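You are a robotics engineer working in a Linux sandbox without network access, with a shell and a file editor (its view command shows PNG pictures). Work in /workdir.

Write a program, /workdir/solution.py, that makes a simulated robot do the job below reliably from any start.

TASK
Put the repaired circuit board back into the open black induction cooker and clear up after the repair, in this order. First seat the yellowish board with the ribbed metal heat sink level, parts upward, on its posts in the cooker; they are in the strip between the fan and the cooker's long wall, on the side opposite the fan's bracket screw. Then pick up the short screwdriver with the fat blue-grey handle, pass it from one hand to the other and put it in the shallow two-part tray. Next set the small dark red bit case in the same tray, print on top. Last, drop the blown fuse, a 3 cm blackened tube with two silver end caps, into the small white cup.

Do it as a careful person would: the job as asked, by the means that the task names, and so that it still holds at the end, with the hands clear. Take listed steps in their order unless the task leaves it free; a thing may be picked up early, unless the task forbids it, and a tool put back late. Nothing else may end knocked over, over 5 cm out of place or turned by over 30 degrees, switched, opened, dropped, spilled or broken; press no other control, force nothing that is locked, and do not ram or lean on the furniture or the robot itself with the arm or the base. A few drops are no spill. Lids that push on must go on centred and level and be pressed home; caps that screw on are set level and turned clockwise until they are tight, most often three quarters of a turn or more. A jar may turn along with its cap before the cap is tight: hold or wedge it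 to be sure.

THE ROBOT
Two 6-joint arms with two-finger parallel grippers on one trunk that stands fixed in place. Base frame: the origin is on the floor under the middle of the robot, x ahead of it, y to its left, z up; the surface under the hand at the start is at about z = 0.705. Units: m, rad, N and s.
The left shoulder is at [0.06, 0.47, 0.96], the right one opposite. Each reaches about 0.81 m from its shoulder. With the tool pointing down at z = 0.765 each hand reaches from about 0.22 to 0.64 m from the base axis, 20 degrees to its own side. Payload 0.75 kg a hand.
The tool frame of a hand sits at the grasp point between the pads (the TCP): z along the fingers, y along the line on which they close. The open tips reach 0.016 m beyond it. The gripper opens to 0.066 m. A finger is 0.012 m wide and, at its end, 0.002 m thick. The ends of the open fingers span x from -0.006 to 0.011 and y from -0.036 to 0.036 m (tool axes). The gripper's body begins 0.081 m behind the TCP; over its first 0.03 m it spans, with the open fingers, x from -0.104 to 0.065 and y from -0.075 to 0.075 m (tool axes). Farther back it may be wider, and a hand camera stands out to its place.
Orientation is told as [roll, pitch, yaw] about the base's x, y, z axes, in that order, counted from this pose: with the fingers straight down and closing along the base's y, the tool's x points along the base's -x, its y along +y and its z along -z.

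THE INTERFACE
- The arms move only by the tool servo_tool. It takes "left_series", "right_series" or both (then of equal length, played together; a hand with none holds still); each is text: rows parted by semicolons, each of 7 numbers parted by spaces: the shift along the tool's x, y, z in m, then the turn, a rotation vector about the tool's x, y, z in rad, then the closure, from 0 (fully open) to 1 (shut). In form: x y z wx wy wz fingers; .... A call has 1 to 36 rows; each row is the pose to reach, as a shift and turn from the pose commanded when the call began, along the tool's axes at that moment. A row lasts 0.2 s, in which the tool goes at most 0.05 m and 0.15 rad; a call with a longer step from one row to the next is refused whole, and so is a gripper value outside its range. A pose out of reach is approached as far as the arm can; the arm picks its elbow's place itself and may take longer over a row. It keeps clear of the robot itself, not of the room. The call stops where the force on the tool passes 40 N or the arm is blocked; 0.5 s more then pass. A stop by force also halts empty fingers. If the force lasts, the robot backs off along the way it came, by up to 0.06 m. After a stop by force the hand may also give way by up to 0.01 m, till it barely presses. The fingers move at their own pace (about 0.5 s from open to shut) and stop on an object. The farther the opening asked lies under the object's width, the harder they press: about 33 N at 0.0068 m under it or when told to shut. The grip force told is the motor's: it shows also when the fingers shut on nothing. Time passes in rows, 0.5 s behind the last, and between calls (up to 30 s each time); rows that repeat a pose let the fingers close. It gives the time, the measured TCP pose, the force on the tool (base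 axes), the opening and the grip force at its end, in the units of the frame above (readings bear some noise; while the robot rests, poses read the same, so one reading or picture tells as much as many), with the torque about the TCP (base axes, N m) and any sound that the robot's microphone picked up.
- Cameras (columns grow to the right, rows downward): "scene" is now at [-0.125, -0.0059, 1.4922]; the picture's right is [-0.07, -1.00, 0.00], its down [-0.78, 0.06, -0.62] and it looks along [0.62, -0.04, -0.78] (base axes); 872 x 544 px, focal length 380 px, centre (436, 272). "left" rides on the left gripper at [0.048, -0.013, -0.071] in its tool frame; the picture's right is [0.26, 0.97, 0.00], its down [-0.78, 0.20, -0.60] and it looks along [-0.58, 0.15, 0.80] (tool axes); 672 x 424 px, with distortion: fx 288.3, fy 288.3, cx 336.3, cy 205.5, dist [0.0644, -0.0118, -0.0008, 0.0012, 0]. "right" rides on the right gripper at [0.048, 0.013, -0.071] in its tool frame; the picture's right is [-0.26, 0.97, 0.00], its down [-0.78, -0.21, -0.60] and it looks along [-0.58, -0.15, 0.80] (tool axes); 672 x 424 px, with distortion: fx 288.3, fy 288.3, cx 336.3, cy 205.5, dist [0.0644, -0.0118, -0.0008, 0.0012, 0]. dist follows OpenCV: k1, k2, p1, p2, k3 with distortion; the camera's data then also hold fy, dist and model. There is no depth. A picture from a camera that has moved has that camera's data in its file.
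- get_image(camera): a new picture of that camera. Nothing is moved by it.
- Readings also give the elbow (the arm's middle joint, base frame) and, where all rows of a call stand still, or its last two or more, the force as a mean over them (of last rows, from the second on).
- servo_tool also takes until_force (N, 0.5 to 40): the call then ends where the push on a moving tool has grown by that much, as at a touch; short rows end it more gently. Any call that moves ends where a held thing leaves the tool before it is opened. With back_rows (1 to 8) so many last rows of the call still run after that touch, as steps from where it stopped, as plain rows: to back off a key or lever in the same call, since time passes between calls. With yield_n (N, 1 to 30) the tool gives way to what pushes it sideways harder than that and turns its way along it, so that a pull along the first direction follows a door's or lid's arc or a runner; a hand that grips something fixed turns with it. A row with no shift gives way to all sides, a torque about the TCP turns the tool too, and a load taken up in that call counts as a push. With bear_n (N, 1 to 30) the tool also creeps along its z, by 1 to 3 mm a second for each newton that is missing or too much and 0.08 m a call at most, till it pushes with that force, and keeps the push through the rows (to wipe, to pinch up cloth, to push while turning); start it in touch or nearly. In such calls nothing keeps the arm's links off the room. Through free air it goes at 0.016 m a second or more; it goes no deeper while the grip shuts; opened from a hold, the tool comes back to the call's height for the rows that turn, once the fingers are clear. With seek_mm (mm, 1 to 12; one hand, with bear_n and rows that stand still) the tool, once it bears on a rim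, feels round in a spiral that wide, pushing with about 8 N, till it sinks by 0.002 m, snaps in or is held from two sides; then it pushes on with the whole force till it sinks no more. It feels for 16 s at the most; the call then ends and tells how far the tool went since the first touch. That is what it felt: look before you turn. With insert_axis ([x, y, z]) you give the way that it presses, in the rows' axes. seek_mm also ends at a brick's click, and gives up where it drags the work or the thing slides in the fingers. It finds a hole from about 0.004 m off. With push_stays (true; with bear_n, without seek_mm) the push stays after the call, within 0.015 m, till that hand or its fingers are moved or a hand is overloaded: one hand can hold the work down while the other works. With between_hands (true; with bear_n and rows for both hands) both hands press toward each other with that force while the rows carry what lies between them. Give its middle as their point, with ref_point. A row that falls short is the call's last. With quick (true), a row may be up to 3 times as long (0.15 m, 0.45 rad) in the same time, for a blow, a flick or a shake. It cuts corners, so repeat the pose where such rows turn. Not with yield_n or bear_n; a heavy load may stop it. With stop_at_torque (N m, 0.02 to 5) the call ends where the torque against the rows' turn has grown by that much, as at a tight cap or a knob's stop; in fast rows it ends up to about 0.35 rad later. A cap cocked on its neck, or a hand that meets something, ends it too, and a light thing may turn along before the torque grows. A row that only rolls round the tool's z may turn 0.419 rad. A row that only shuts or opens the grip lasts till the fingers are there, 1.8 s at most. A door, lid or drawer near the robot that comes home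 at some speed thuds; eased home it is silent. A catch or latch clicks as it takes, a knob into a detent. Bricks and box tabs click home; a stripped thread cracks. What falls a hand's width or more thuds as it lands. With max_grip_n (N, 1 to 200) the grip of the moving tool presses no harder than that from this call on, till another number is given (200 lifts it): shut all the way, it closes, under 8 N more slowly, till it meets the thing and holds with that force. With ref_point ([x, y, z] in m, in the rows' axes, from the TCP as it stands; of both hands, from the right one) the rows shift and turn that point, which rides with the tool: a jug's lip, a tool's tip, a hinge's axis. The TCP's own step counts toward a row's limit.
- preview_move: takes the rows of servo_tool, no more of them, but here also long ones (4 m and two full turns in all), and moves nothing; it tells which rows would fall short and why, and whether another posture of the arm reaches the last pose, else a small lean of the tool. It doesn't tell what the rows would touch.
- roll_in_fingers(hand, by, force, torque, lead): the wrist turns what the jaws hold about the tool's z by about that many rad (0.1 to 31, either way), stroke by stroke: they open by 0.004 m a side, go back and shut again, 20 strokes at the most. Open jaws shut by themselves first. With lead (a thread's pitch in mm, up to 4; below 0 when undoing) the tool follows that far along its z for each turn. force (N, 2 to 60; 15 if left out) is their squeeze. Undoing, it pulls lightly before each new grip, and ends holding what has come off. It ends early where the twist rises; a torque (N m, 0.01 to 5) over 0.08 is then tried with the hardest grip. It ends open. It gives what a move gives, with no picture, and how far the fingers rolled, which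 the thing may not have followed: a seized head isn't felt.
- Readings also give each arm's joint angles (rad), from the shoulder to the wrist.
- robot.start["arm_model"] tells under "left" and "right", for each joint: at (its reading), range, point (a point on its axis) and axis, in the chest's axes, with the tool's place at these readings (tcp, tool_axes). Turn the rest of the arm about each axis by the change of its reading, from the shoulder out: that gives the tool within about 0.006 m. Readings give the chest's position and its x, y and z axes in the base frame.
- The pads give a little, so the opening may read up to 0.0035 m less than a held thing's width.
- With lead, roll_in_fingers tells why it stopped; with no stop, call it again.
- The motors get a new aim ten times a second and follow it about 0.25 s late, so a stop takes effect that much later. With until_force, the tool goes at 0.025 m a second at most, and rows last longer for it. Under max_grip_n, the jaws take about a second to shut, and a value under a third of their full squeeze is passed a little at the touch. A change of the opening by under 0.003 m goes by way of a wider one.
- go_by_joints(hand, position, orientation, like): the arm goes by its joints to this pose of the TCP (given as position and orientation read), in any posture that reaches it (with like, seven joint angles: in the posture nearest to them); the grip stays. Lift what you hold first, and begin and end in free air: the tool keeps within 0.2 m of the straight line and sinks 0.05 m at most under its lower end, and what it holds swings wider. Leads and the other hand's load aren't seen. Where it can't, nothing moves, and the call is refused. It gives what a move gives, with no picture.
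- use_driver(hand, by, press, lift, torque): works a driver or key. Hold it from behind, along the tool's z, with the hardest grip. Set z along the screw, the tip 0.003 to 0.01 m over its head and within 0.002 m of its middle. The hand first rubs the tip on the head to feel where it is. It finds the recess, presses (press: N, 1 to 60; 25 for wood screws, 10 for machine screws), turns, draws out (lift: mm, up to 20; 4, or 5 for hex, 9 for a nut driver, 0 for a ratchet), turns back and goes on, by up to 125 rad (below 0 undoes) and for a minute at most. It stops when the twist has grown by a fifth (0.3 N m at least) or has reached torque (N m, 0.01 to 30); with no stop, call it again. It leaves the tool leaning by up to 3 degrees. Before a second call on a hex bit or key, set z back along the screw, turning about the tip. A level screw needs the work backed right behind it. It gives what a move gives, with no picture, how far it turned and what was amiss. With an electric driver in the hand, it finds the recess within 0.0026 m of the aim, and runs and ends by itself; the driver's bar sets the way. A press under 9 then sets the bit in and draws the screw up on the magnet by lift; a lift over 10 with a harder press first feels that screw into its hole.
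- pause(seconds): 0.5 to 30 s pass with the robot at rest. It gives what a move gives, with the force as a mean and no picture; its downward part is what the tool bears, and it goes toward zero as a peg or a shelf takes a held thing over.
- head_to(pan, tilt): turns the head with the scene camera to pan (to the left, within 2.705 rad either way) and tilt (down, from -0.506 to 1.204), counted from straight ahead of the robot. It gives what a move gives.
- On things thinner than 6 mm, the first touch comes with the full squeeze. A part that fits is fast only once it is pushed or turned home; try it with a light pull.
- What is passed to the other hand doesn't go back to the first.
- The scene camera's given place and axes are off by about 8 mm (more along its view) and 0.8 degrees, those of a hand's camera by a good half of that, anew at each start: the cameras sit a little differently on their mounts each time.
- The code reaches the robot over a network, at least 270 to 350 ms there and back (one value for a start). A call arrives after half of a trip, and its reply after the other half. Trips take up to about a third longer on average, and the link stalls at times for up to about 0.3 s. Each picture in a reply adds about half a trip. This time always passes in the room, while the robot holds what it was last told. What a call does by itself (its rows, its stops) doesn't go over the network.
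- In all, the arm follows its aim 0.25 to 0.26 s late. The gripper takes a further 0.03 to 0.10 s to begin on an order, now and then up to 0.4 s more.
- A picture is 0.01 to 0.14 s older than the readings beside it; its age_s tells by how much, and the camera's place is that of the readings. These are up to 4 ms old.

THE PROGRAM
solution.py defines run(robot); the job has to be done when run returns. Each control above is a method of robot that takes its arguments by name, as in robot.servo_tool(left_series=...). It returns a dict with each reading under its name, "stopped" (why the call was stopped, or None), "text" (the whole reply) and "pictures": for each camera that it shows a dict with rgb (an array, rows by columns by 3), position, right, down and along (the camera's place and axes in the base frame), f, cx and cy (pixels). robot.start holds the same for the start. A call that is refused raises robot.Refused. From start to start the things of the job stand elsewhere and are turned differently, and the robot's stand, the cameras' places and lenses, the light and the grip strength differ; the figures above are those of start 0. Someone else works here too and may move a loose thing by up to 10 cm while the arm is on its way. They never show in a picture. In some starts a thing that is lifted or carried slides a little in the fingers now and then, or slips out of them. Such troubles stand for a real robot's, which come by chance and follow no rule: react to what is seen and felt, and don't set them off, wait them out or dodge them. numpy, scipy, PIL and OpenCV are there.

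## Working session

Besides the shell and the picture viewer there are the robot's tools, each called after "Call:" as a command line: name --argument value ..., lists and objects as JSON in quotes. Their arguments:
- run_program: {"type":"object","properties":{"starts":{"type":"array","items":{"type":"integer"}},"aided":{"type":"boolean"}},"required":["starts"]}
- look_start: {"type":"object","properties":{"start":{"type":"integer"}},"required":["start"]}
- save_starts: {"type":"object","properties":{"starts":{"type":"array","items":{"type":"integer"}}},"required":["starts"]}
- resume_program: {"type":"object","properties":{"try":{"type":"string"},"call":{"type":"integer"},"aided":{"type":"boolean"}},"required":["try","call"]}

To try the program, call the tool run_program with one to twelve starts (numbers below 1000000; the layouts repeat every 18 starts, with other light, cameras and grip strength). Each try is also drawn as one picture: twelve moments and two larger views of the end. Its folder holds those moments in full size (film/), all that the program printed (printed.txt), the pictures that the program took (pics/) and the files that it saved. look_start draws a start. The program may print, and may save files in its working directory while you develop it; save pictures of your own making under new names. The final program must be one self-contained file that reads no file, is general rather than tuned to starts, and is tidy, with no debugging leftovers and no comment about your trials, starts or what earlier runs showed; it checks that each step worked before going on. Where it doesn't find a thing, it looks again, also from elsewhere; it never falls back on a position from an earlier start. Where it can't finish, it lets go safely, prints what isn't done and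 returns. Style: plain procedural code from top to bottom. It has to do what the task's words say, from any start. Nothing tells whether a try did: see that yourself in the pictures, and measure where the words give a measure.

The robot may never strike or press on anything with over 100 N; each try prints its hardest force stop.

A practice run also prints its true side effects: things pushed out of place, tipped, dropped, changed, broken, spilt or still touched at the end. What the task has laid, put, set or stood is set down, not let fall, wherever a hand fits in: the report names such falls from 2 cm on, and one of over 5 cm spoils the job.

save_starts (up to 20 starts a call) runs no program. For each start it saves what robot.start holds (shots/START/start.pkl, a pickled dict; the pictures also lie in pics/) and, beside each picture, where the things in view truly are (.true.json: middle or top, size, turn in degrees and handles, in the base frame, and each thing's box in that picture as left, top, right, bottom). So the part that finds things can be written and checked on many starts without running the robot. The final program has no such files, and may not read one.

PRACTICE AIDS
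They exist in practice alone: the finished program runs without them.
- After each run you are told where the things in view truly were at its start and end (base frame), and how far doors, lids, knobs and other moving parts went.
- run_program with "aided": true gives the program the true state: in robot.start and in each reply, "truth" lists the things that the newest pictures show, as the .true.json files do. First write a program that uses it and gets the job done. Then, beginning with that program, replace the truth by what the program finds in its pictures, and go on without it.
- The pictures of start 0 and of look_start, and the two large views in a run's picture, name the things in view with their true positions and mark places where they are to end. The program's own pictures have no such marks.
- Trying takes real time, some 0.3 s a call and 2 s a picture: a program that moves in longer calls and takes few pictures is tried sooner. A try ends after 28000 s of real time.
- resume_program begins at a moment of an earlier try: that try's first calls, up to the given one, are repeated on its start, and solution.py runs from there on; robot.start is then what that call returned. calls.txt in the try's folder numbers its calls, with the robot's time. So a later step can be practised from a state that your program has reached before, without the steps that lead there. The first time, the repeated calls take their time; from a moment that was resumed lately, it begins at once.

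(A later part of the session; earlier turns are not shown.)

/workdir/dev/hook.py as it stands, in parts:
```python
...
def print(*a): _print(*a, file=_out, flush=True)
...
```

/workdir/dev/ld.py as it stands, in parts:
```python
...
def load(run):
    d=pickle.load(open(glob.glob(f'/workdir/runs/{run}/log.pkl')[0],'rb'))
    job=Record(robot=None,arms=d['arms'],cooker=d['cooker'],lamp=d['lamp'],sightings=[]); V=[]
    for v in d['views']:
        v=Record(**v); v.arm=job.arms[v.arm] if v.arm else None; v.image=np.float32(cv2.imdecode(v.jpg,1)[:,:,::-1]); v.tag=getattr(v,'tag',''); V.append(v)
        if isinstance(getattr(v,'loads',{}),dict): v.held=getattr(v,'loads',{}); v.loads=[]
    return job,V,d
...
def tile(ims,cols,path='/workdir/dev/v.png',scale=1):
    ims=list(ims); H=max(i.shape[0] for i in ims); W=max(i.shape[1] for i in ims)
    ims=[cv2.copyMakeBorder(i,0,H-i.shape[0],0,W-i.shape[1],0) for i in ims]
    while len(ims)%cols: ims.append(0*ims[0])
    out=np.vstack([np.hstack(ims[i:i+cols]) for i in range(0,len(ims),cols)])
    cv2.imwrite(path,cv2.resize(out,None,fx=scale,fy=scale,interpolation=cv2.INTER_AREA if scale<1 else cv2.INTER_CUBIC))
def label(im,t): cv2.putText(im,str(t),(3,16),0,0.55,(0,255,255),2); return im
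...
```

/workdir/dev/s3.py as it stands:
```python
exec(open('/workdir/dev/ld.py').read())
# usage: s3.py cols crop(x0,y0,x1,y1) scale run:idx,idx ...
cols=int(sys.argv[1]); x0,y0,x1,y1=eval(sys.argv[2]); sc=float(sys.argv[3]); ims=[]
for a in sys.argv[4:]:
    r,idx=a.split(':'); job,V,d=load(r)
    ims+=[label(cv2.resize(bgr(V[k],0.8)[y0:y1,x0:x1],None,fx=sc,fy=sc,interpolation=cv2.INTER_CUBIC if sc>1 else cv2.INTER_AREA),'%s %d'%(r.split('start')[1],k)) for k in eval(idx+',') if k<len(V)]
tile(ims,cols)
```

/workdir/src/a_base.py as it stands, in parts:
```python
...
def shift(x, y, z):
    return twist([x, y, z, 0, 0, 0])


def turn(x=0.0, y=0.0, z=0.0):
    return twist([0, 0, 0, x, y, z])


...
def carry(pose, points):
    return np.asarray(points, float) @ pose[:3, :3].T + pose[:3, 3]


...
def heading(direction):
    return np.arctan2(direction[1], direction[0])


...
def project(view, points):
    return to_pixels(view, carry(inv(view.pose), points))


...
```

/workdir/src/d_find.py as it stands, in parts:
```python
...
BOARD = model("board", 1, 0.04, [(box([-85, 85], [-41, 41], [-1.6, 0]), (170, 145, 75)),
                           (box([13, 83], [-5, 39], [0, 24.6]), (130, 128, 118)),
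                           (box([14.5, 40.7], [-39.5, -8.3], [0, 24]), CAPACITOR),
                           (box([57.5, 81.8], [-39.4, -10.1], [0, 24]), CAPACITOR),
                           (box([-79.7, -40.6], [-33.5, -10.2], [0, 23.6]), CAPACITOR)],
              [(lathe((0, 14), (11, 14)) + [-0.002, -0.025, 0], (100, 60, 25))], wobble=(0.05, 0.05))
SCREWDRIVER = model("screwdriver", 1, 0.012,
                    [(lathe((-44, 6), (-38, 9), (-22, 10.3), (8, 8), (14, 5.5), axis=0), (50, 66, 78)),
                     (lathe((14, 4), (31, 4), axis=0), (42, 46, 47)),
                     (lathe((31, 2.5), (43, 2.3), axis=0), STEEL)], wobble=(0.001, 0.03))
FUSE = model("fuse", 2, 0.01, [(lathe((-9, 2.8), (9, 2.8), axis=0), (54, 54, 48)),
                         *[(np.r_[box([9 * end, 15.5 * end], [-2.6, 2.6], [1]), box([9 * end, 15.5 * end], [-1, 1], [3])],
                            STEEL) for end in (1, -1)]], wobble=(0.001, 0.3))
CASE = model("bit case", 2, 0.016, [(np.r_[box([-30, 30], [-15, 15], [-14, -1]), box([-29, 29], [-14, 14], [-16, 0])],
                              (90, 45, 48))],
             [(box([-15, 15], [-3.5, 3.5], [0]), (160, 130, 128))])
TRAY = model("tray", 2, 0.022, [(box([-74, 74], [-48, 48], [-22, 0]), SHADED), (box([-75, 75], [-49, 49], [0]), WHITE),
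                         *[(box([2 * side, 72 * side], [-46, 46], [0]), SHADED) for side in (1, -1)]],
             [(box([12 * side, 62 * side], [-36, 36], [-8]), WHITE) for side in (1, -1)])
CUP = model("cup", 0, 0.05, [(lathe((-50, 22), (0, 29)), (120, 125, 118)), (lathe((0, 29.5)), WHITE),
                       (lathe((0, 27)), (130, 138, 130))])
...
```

View /workdir/dev/v.png

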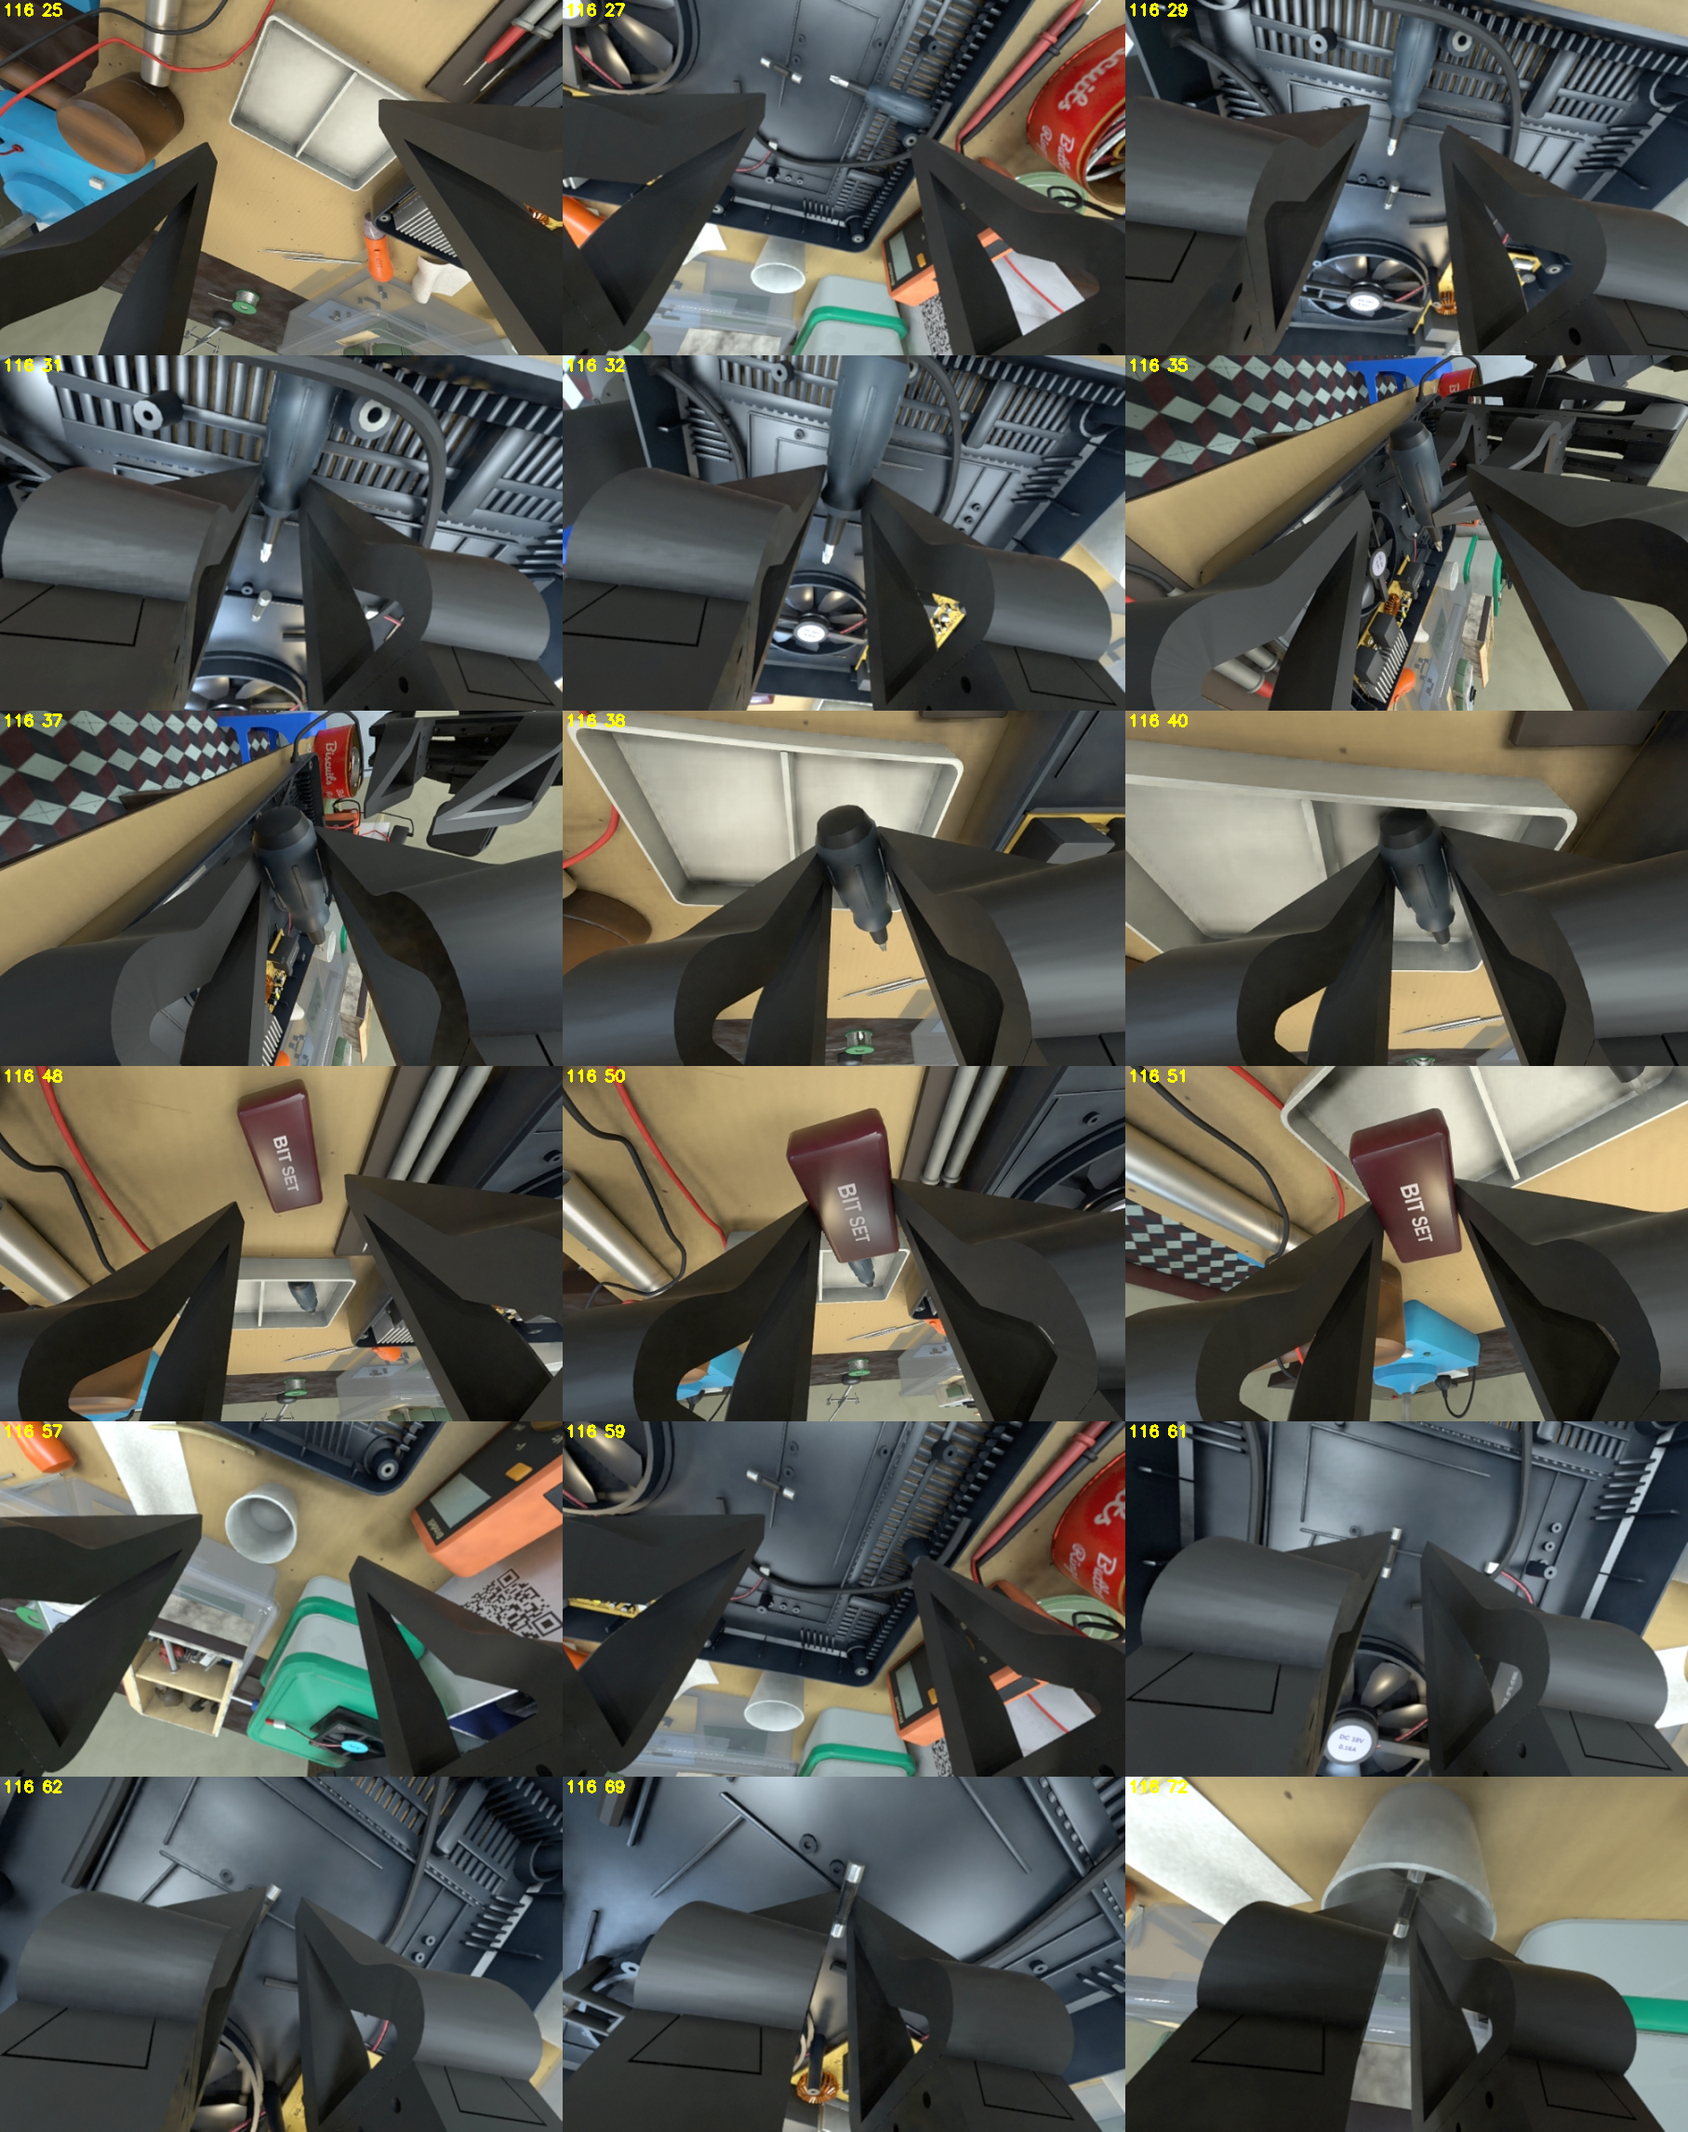

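```bash
cd /workdir; cat > dev/b1.py <<'E'
exec(open('/workdir/dev/ld.py').read())
import json,collections
A=collections.defaultdict(list)
for s in range(18):
    T=[]
    for f in glob.glob(f'/workdir/shots/{s}/pics/*.true.json'): T+=json.load(open(f))['things']
    c=np.array([t for t in T if t['name']=='cooker circuit board'][0]['centre'])-[0.048-.0046,-0.113,0]; c[2]=0
    for t in T:
        if 'centre' in t and 'size' in t: A[t['name']].append((*(np.array(t['centre'])-c),*t['size'],t.get('yaw',0),t.get('tilt',0)))
        else: A['?'+t['name']].append(t)
for n,a in A.items():
    if n[0]=='?': print(n,str(a[0])[:200]); continue
    a=np.array(a); top=(a[:,2]+a[:,5]/2).max()
    if top>0.733 and top<1.3 and a[:,0].min()<0.55 and abs(a[:,1]).min()<0.6: print('%-26s n%2d x %4.0f..%4.0f y %4.0f..%4.0f z %4.0f size %s top %.0f yaw %.0f..%.0f t%.0f'%(n[:26],len(a),*(np.array([a[:,0].min(),a[:,0].max(),a[:,1].min(),a[:,1].max(),a[:,2].max()])*1e3),(a[0,3:6]*1e3).round(),top*1e3,a[:,6].min(),a[:,6].max(),a[:,7].max()))
E
python dev/b1.py; python - <<'E'
import pickle,glob
T={}
for f in glob.glob('/workdir/runs/012_start116/log.pkl'):
    import sys; sys.path.insert(0,'.')
    d=pickle.load(open(f,'rb')); c=d['true'][:3,3]
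    for n,t in d['truth'].items():
        if 'centre' in t and 'size' in t and t['centre'][2]+t['size'][2]/2>0.74: print('%-28s'%n[:28],[round((a-b)*1e3) for a,b in zip(t['centre'],[c[0],c[1],0])],[round(x*1e3) for x in t['size']],t.get('yaw'),t.get('tilt'))
E
```

```text
cooker circuit board       n54 x   43..  43 y -113..-113 z  756 size [170.  82.  27.] top 770 yaw -116..-116 t0
?cooker's board posts {'name': "cooker's board posts", 'top': [0.491, 0.015, 0.715], 'size': [0.176, 0.088], 'yaw': -88.0}
parts washing cup          n54 x  187.. 190 y   76.. 106 z  730 size [60. 58. 50.] top 755 yaw -93..172 t0
?lamp shade {'name': 'lamp shade', 'centre': [0.605, -0.242, 1.047], 'handles': [[0.516, -0.227, 1.001]], 'moves': 'turns', 'axis': [1.0, 0.0, 0.0], 'pivot': [0.605, -0.277, 1.155], 'now': -0.0, 'shut_open': [-25
?red tester lead {'name': 'red tester lead', 'centre': [0.426, -0.312, 0.732], 'corners': [[0.67, -0.472, 0.751], [0.267, -0.125, 0.714], [0.235, -0.186, 0.707], [0.67, -0.472, 0.751]], 'top_z': 0.773, 'box': [473, 20
?black tester lead {'name': 'black tester lead', 'centre': [0.411, -0.323, 0.732], 'corners': [[0.67, -0.492, 0.751], [0.266, -0.112, 0.714], [0.225, -0.192, 0.709], [0.655, -0.493, 0.768]], 'top_z': 0.773, 'box': [468,
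fan motor                  n45 x -114..-114 y -404..-403 z  726 size [61. 61. 43.] top 747 yaw -70..-70 t0
induction cooker base      n45 x   -5..  -5 y   -1..   0 z  725 size [368. 283.  40.] top 745 yaw -88..-88 t0
?cooker fan rotor {'name': 'cooker fan rotor', 'centre': [0.381, 0.016, 0.718], 'moves': 'turns', 'axis': [0.0, 0.0, 1.0], 'pivot': [0.381, 0.016, 0.717], 'now': -0.0, 'shut_open': [0.0, 360.0], 'box': [389, 290, 434, 
fan bracket screw          n42 x  -86.. -86 y  -61.. -61 z  729 size [ 8.  8. 13.] top 735 yaw -88..-88 t0
stiff wire offcut          n15 x  -87.. -74 y  291.. 295 z  757 size [85. 75.  6.] top 761 yaw -5..53 t23
?cooker mains cord {'name': 'cooker mains cord', 'centre': [0.342, 0.37, 0.752], 'corners': [[0.462, 0.434, 0.714], [0.419, 0.444, 0.767], [0.285, 0.26, 0.731], [0.304, 0.225, 0.725]], 'top_z': 0.775, 'box': [187, 380, 
relay                      n 3 x  -91.. -91 y  281.. 281 z  740 size [28. 20. 16.] top 748 yaw -103..-103 t0
?digital multimeter dial {'name': 'digital multimeter dial', 'centre': [0.503, 0.317, 0.743], 'handles': [[0.503, 0.314, 0.743]], 'moves': 'turns', 'axis': [0.21, 0.98, 0.0], 'pivot': [0.504, 0.319, 0.743], 'now': -0.0, 'shut
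?red meter lead {'name': 'red meter lead', 'centre': [0.439, 0.432, 0.77], 'corners': [[0.514, 0.449, 0.863], [0.479, 0.505, 0.797], [0.382, 0.35, 0.709], [0.39, 0.347, 0.73]], 'top_z': 0.864, 'box': [308, 148, 364, 
digital multimeter         n 3 x   66..  66 y  249.. 249 z  743 size [ 76. 160.  32.] top 759 yaw 6..6 t90
cooker circuit board         [89, -69, 728] [170, 82, 27] -89.0 0
parts washing cup            [184, 105, 730] [60, 58, 50] -91.0 0
stiff wire offcut            [-74, 295, 757] [87, 65, 8] 53.0 20
relay                        [-91, 281, 740] [28, 20, 16] -103.0 0
capacitor                    [308, 44, 798] [24, 12, 12] -11.0 25
bridge rectifier             [331, 70, 801] [20, 29, 5] -48.0 0
fan motor                    [-114, -404, 726] [61, 61, 43] -70.0 0
induction cooker base        [-5, -1, 725] [368, 283, 40] -88.0 0
turntable motor              [-77, 331, 757] [56, 56, 18] -81.0 21
red biscuit tin              [-90, 309, 737] [118, 118, 64] -90.0 0
long bolt                    [312, 67, 815] [54, 10, 10] -165.0 3
wooden mallet                [143, -544, 742] [286, 72, 74] -99.0 0
digital multimeter           [66, 249, 743] [76, 160, 32] 6.0 90
cement resistor              [302, 105, 797] [46, 9, 9] 161.0 25
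power transistor             [302, 85, 802] [20, 16, 5] -6.0 52
film capacitor               [319, 66, 807] [12, 22, 7] 18.0 0
small cooling fan            [301, 233, 840] [95, 76, 17] -89.0 0
upper green lid              [315, 233, 830] [128, 184, 3] -86.0 0
timer switch                 [135, 333, 798] [36, 44, 24] -85.0 0
ceramic terminal             [315, 104, 792] [21, 19, 10] -101.0 25
two-part carton              [366, 78, 803] [124, 196, 46] -86.0 0
upper green-lidded box       [315, 233, 797] [126, 182, 62] -86.0 0
lower green lid              [315, 233, 765] [128, 184, 3] -87.0 0
lower green-lidded box       [315, 233, 734] [126, 182, 58] -87.0 0
```

```bash
cd /workdir; python - <<'E'
import pickle,glob,collections,numpy as np
A=collections.defaultdict(list)
for f in glob.glob('/workdir/runs/01[02]_*/log.pkl'):
    d=pickle.load(open(f,'rb')); c=d['true'][:3,3]*[1,1,0]
    for v in d['views'][:30]:
      for n,t in v['truth'].items():
        if 'centre' in t and 'size' in t and t['centre'][2]+t['size'][2]/2>0.752: A[n].append([*(np.array(t['centre'])-c),*t['size'],t.get('yaw',0),t.get('tilt',0)])
        elif 'top_z' in t and t['top_z']>0.76: A['~'+n].append([*(np.array(t['centre'])-c),0,0,0,t['top_z']*1e3,0])
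for n,a in sorted(A.items(),key=lambda x:np.median(x[1],0)[1]):
    a=np.array(a); m=np.median(a,0)
    if abs(m[1])<0.62 and m[0]<0.5 and (m[3]>0.05 or n[0]=='~'): print('%-26s'%n[:26],(m[:3]*1e3).round(),(m[3:6]*1e3).round(),m[6:].round(),(np.ptp(a[:,:2],axis=0)*1e3).round())
E
python dev/s3.py 1 "(120,60,700,420)" 2.4 012_start116:0
```

```text
wooden mallet              [ 143. -544.  742.] [286.  72.  74.] [-99.   0.] [0. 0.]
~black tester lead         [   8. -407.  731.] [0. 0. 0.] [773.   0.] [0. 0.]
~red tester lead           [  24. -396.  730.] [0. 0. 0.] [772.   0.] [1. 0.]
cooker circuit board       [  43. -113.  756.] [170.  82.  27.] [-116.    0.] [47. 46.]
long bolt                  [312.  67. 815.] [54. 10. 10.] [-165.    3.] [0. 1.]
parts washing cup          [187. 106. 730.] [60. 58. 50.] [-90.   0.] [ 2. 19.]
digital multimeter         [ 66. 249. 743.] [ 76. 160.  32.] [ 6. 90.] [0. 0.]
~cooker mains cord         [-111.  286.  752.] [0. 0. 0.] [775.   0.] [0. 0.]
stiff wire offcut          [-87. 295. 755.] [85. 74.  6.] [-5. 21.] [22. 24.]
~red meter lead            [ 36. 298. 770.] [0. 0. 0.] [864.   0.] [0. 0.]
red biscuit tin            [-90. 309. 737.] [118. 118.  64.] [-90.   0.] [0. 0.]
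~black meter lead          [ 15. 324. 774.] [0. 0. 0.] [876.   0.] [0. 0.]
turntable motor            [-77. 331. 757.] [56. 56. 18.] [-81.  21.] [0. 0.]
```

View /workdir/dev/v.png

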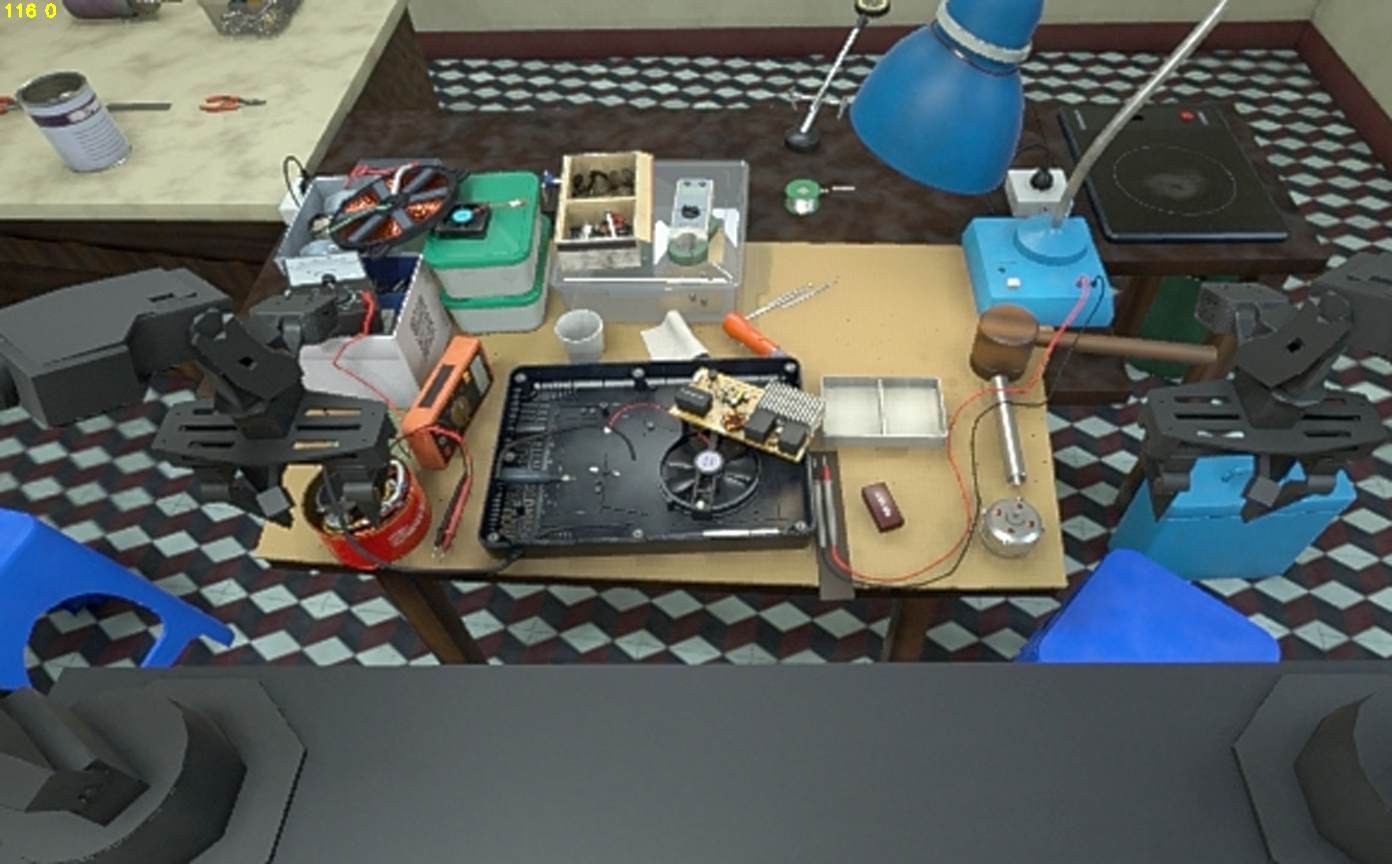

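```bash
cd /workdir; cat > dev/g0.py <<'E'
exec(open('/workdir/dev/f1.py').read())
NAMES = {'board': ('cooker circuit board', -0.0117), 'screwdriver': ('stubby screwdriver', 0), 'fuse': ('blackened fuse', 0), 'bit case': ('dark red bit case', 0.008), 'tray': ('sorting tray', 0.011), 'cup': ('parts washing cup', 0.025)}
TH={t.name:t for t in (BOARD,SCREWDRIVER,FUSE,CASE,TRAY,CUP)}
def tv(d,v,name):
    n,dz=NAMES[name]; t=v.truth.get(n)
    if not t or v.cooker is None: return None
    return v.cooker@inv(d['true'])@shift(*t['centre'])@turn(z=np.radians(t['yaw']))@shift(0,0,dz)
def runs(p='01[02]_*'): return [os.path.basename(os.path.dirname(f)) for f in sorted(glob.glob(f'/workdir/runs/{p}/log.pkl'))]
def e4(th,P,Q):
    s=360/th.symmetry if th.symmetry else 1e-9
    return np.r_[(Q-P)[:3,3]*1e3,(np.degrees(heading(Q[:3,0])-heading(P[:3,0]))+s/2)%s-s/2]
E
cat > dev/g1.py <<'E'
exec(open('/workdir/dev/g0.py').read())
import collections
S=collections.defaultdict(list); Fa=collections.defaultdict(list)
for r in runs():
    job,V,d=load(r)
    for n in d['notes']:
        if n[0]!='fit' or n[1] not in NAMES or n[2]==[0]: continue
        _,name,vs,plane,reach,F,_=n; P=tv(d,V[vs[-1]],name)
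        kind=(name,'two' if len(vs)==2 else 'conf' if reach<0.01 else 'one')
        for s,Q in F:
            e=None if P is None else e4(TH[name],P,Q)
            if e is not None and norm(e[:2])<12: 
                if s==F[0][0]: S[kind].append([s,*e])
            else: Fa[kind].append(s)
for k in sorted(S):
    a=np.array(S[k]); print(k,len(a),'score',np.percentile(a[:,0],[0,10,50]),'mean',a[:,1:].mean(0).round(1),'sd',a[:,1:].std(0).round(1),'false',np.sort(Fa[k])[::-1][:4])
E
timeout 500 python dev/g1.py; python dev/s3.py 3 "(100,0,600,300)" 1.0 012_start116:73,74,75,76,77,26
```

```text
('bit case', 'conf') 16 score [0.56 0.59 0.69] mean [-0.1  1.1 -4.2 -0.2] sd [1.1 1.6 0.7 0.3] false []
('bit case', 'one') 27 score [0.22 0.45 0.68] mean [-0.3  1.4 -5.7 -0.2] sd [1.1 2.2 2.3 1.1] false [0.48 0.46 0.41 0.4 ]
('bit case', 'two') 13 score [0.28 0.5  0.62] mean [-1.   0.6 -2.9 -0.1] sd [1.  0.9 0.7 0.3] false [0.3  0.28 0.26 0.25]
('board', 'conf') 16 score [0.45 0.47 0.54] mean [-0.7  0.5  0.9 -0.3] sd [0.8 0.4 0.6 0.5] false []
('board', 'one') 32 score [0.61 0.65 0.74] mean [-0.3  0.1  0.6 -0.4] sd [0.4 0.4 0.4 0.3] false [0.33 0.32 0.32 0.31]
('board', 'two') 16 score [0.71 0.71 0.76] mean [-0.6  0.   1.  -0.4] sd [0.3 0.3 0.3 0.2] false []
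('cup', 'conf') 4 score [0.22 0.28 0.47] mean [-0.9 -0.5  1.8  0. ] sd [0.4 0.5 0.6 0. ] false []
('cup', 'one') 28 score [0.51 0.52 0.55] mean [-1.9  0.1  4.   0. ] sd [0.8 1.  0.6 0. ] false [0.25 0.25 0.21 0.2 ]
('cup', 'two') 14 score [0.49 0.5  0.51] mean [-1.4 -0.6  2.4 -0. ] sd [0.6 0.3 0.7 0. ] false []
('fuse', 'conf') 23 score [0.28 0.3  0.55] mean [ 2.7  0.6  0.  11. ] sd [ 2.7  1.1  1.6 14.9] false [0.47 0.37]
('fuse', 'one') 24 score [0.57 0.59 0.64] mean [ 0.5 -0.1  0.3 -1.5] sd [0.7 0.6 1.9 3.2] false [0.54 0.53 0.51 0.51]
('fuse', 'two') 12 score [0.62 0.66 0.69] mean [ 0.3 -0.1 -0.3 -1. ] sd [0.6 0.3 1.2 1.7] false [0.52 0.46 0.41 0.4 ]
('screwdriver', 'conf') 16 score [0.36 0.39 0.44] mean [ 0.7 -0.4 -1.5 -0.1] sd [0.6 0.6 1.  0.9] false []
('screwdriver', 'one') 30 score [0.37 0.44 0.53] mean [-1.4 -0.6  1.  -0.5] sd [2.8 1.1 3.2 1.2] false [0.43 0.42 0.41 0.41]
('screwdriver', 'two') 15 score [0.44 0.5  0.54] mean [-0.7  0.1 -0.1 -0.1] sd [1.5 0.5 0.8 0.8] false []
('tray', 'conf') 14 score [0.21 0.27 0.34] mean [-3.   0.5  0.2 -0.5] sd [0.8 0.7 1.1 0.7] false [0.24 0.23 0.11]
('tray', 'one') 45 score [0.25 0.39 0.61] mean [-3.4  0.4  1.9 -0.3] sd [0.7 1.3 1.3 0.3] false [0.53 0.52 0.44 0.44]
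('tray', 'two') 21 score [0.23 0.38 0.56] mean [-2.1 -0.3 -1.2 -0.3] sd [2.6 2.8 6.4 0.4] false [0.32 0.24 0.23 0.23]
```

View /workdir/dev/v.png

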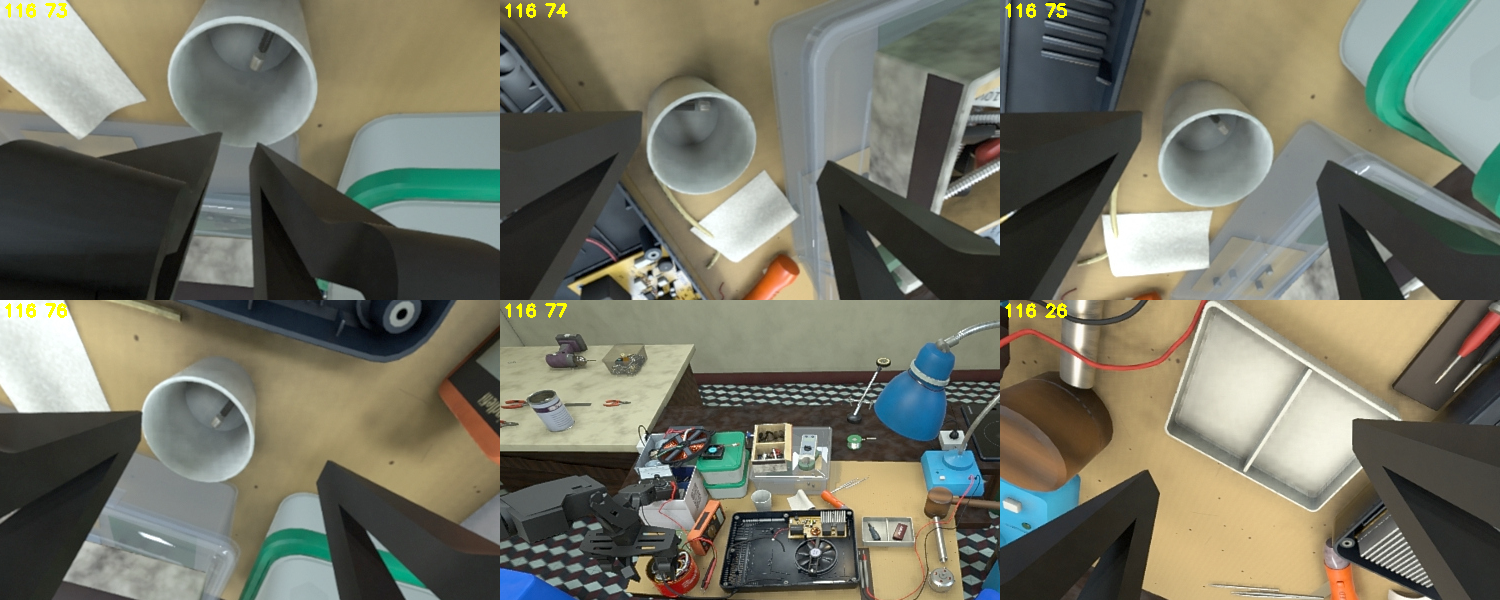

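```bash
cd /workdir; cat > dev/g2.py <<'E'
exec(open('/workdir/dev/g0.py').read())
def zoom(v,th,P,size=480,k=1.2):
    c=project(v,carry(P,th.points)); lo,hi=c.min(0),c.max(0); m=(lo+hi)/2; sc=size/(hi-lo).max()/k
    M=np.float32([[sc,0,size/2-sc*m[0]],[0,sc,size/2-sc*m[1]]]); im=cv2.warpAffine(bgr(v,0.7),M,(size,size),flags=cv2.INTER_CUBIC)
    for p in th.shapes[:th.sharp]:
        uv=project(v,carry(P,p)); cv2.polylines(im,[cv2.convexHull(np.int32((uv@M[:,:2].T+M[:,2])*16))],True,(0,255,0),1,cv2.LINE_AA,4)
    return im
if __name__=='__main__' and len(sys.argv)>1:
    ims=[]
    for a in sys.argv[1:]:
        r,name,idx=a.split(':'); job,V,d=load(r); th=[t for n,t in TH.items() if name in n][0]
        ims+=[label(zoom(V[k],th,tv(d,V[k],th.name)),k) for k in eval(idx+',')]
    tile(ims,3)
E
python dev/g2.py 012_start116:case:44,48,50 012_start116:screw:32,38,42 012_start116:cup:57,58,76 012_start116:tray:25,26,46
```

```text
(no output)
```

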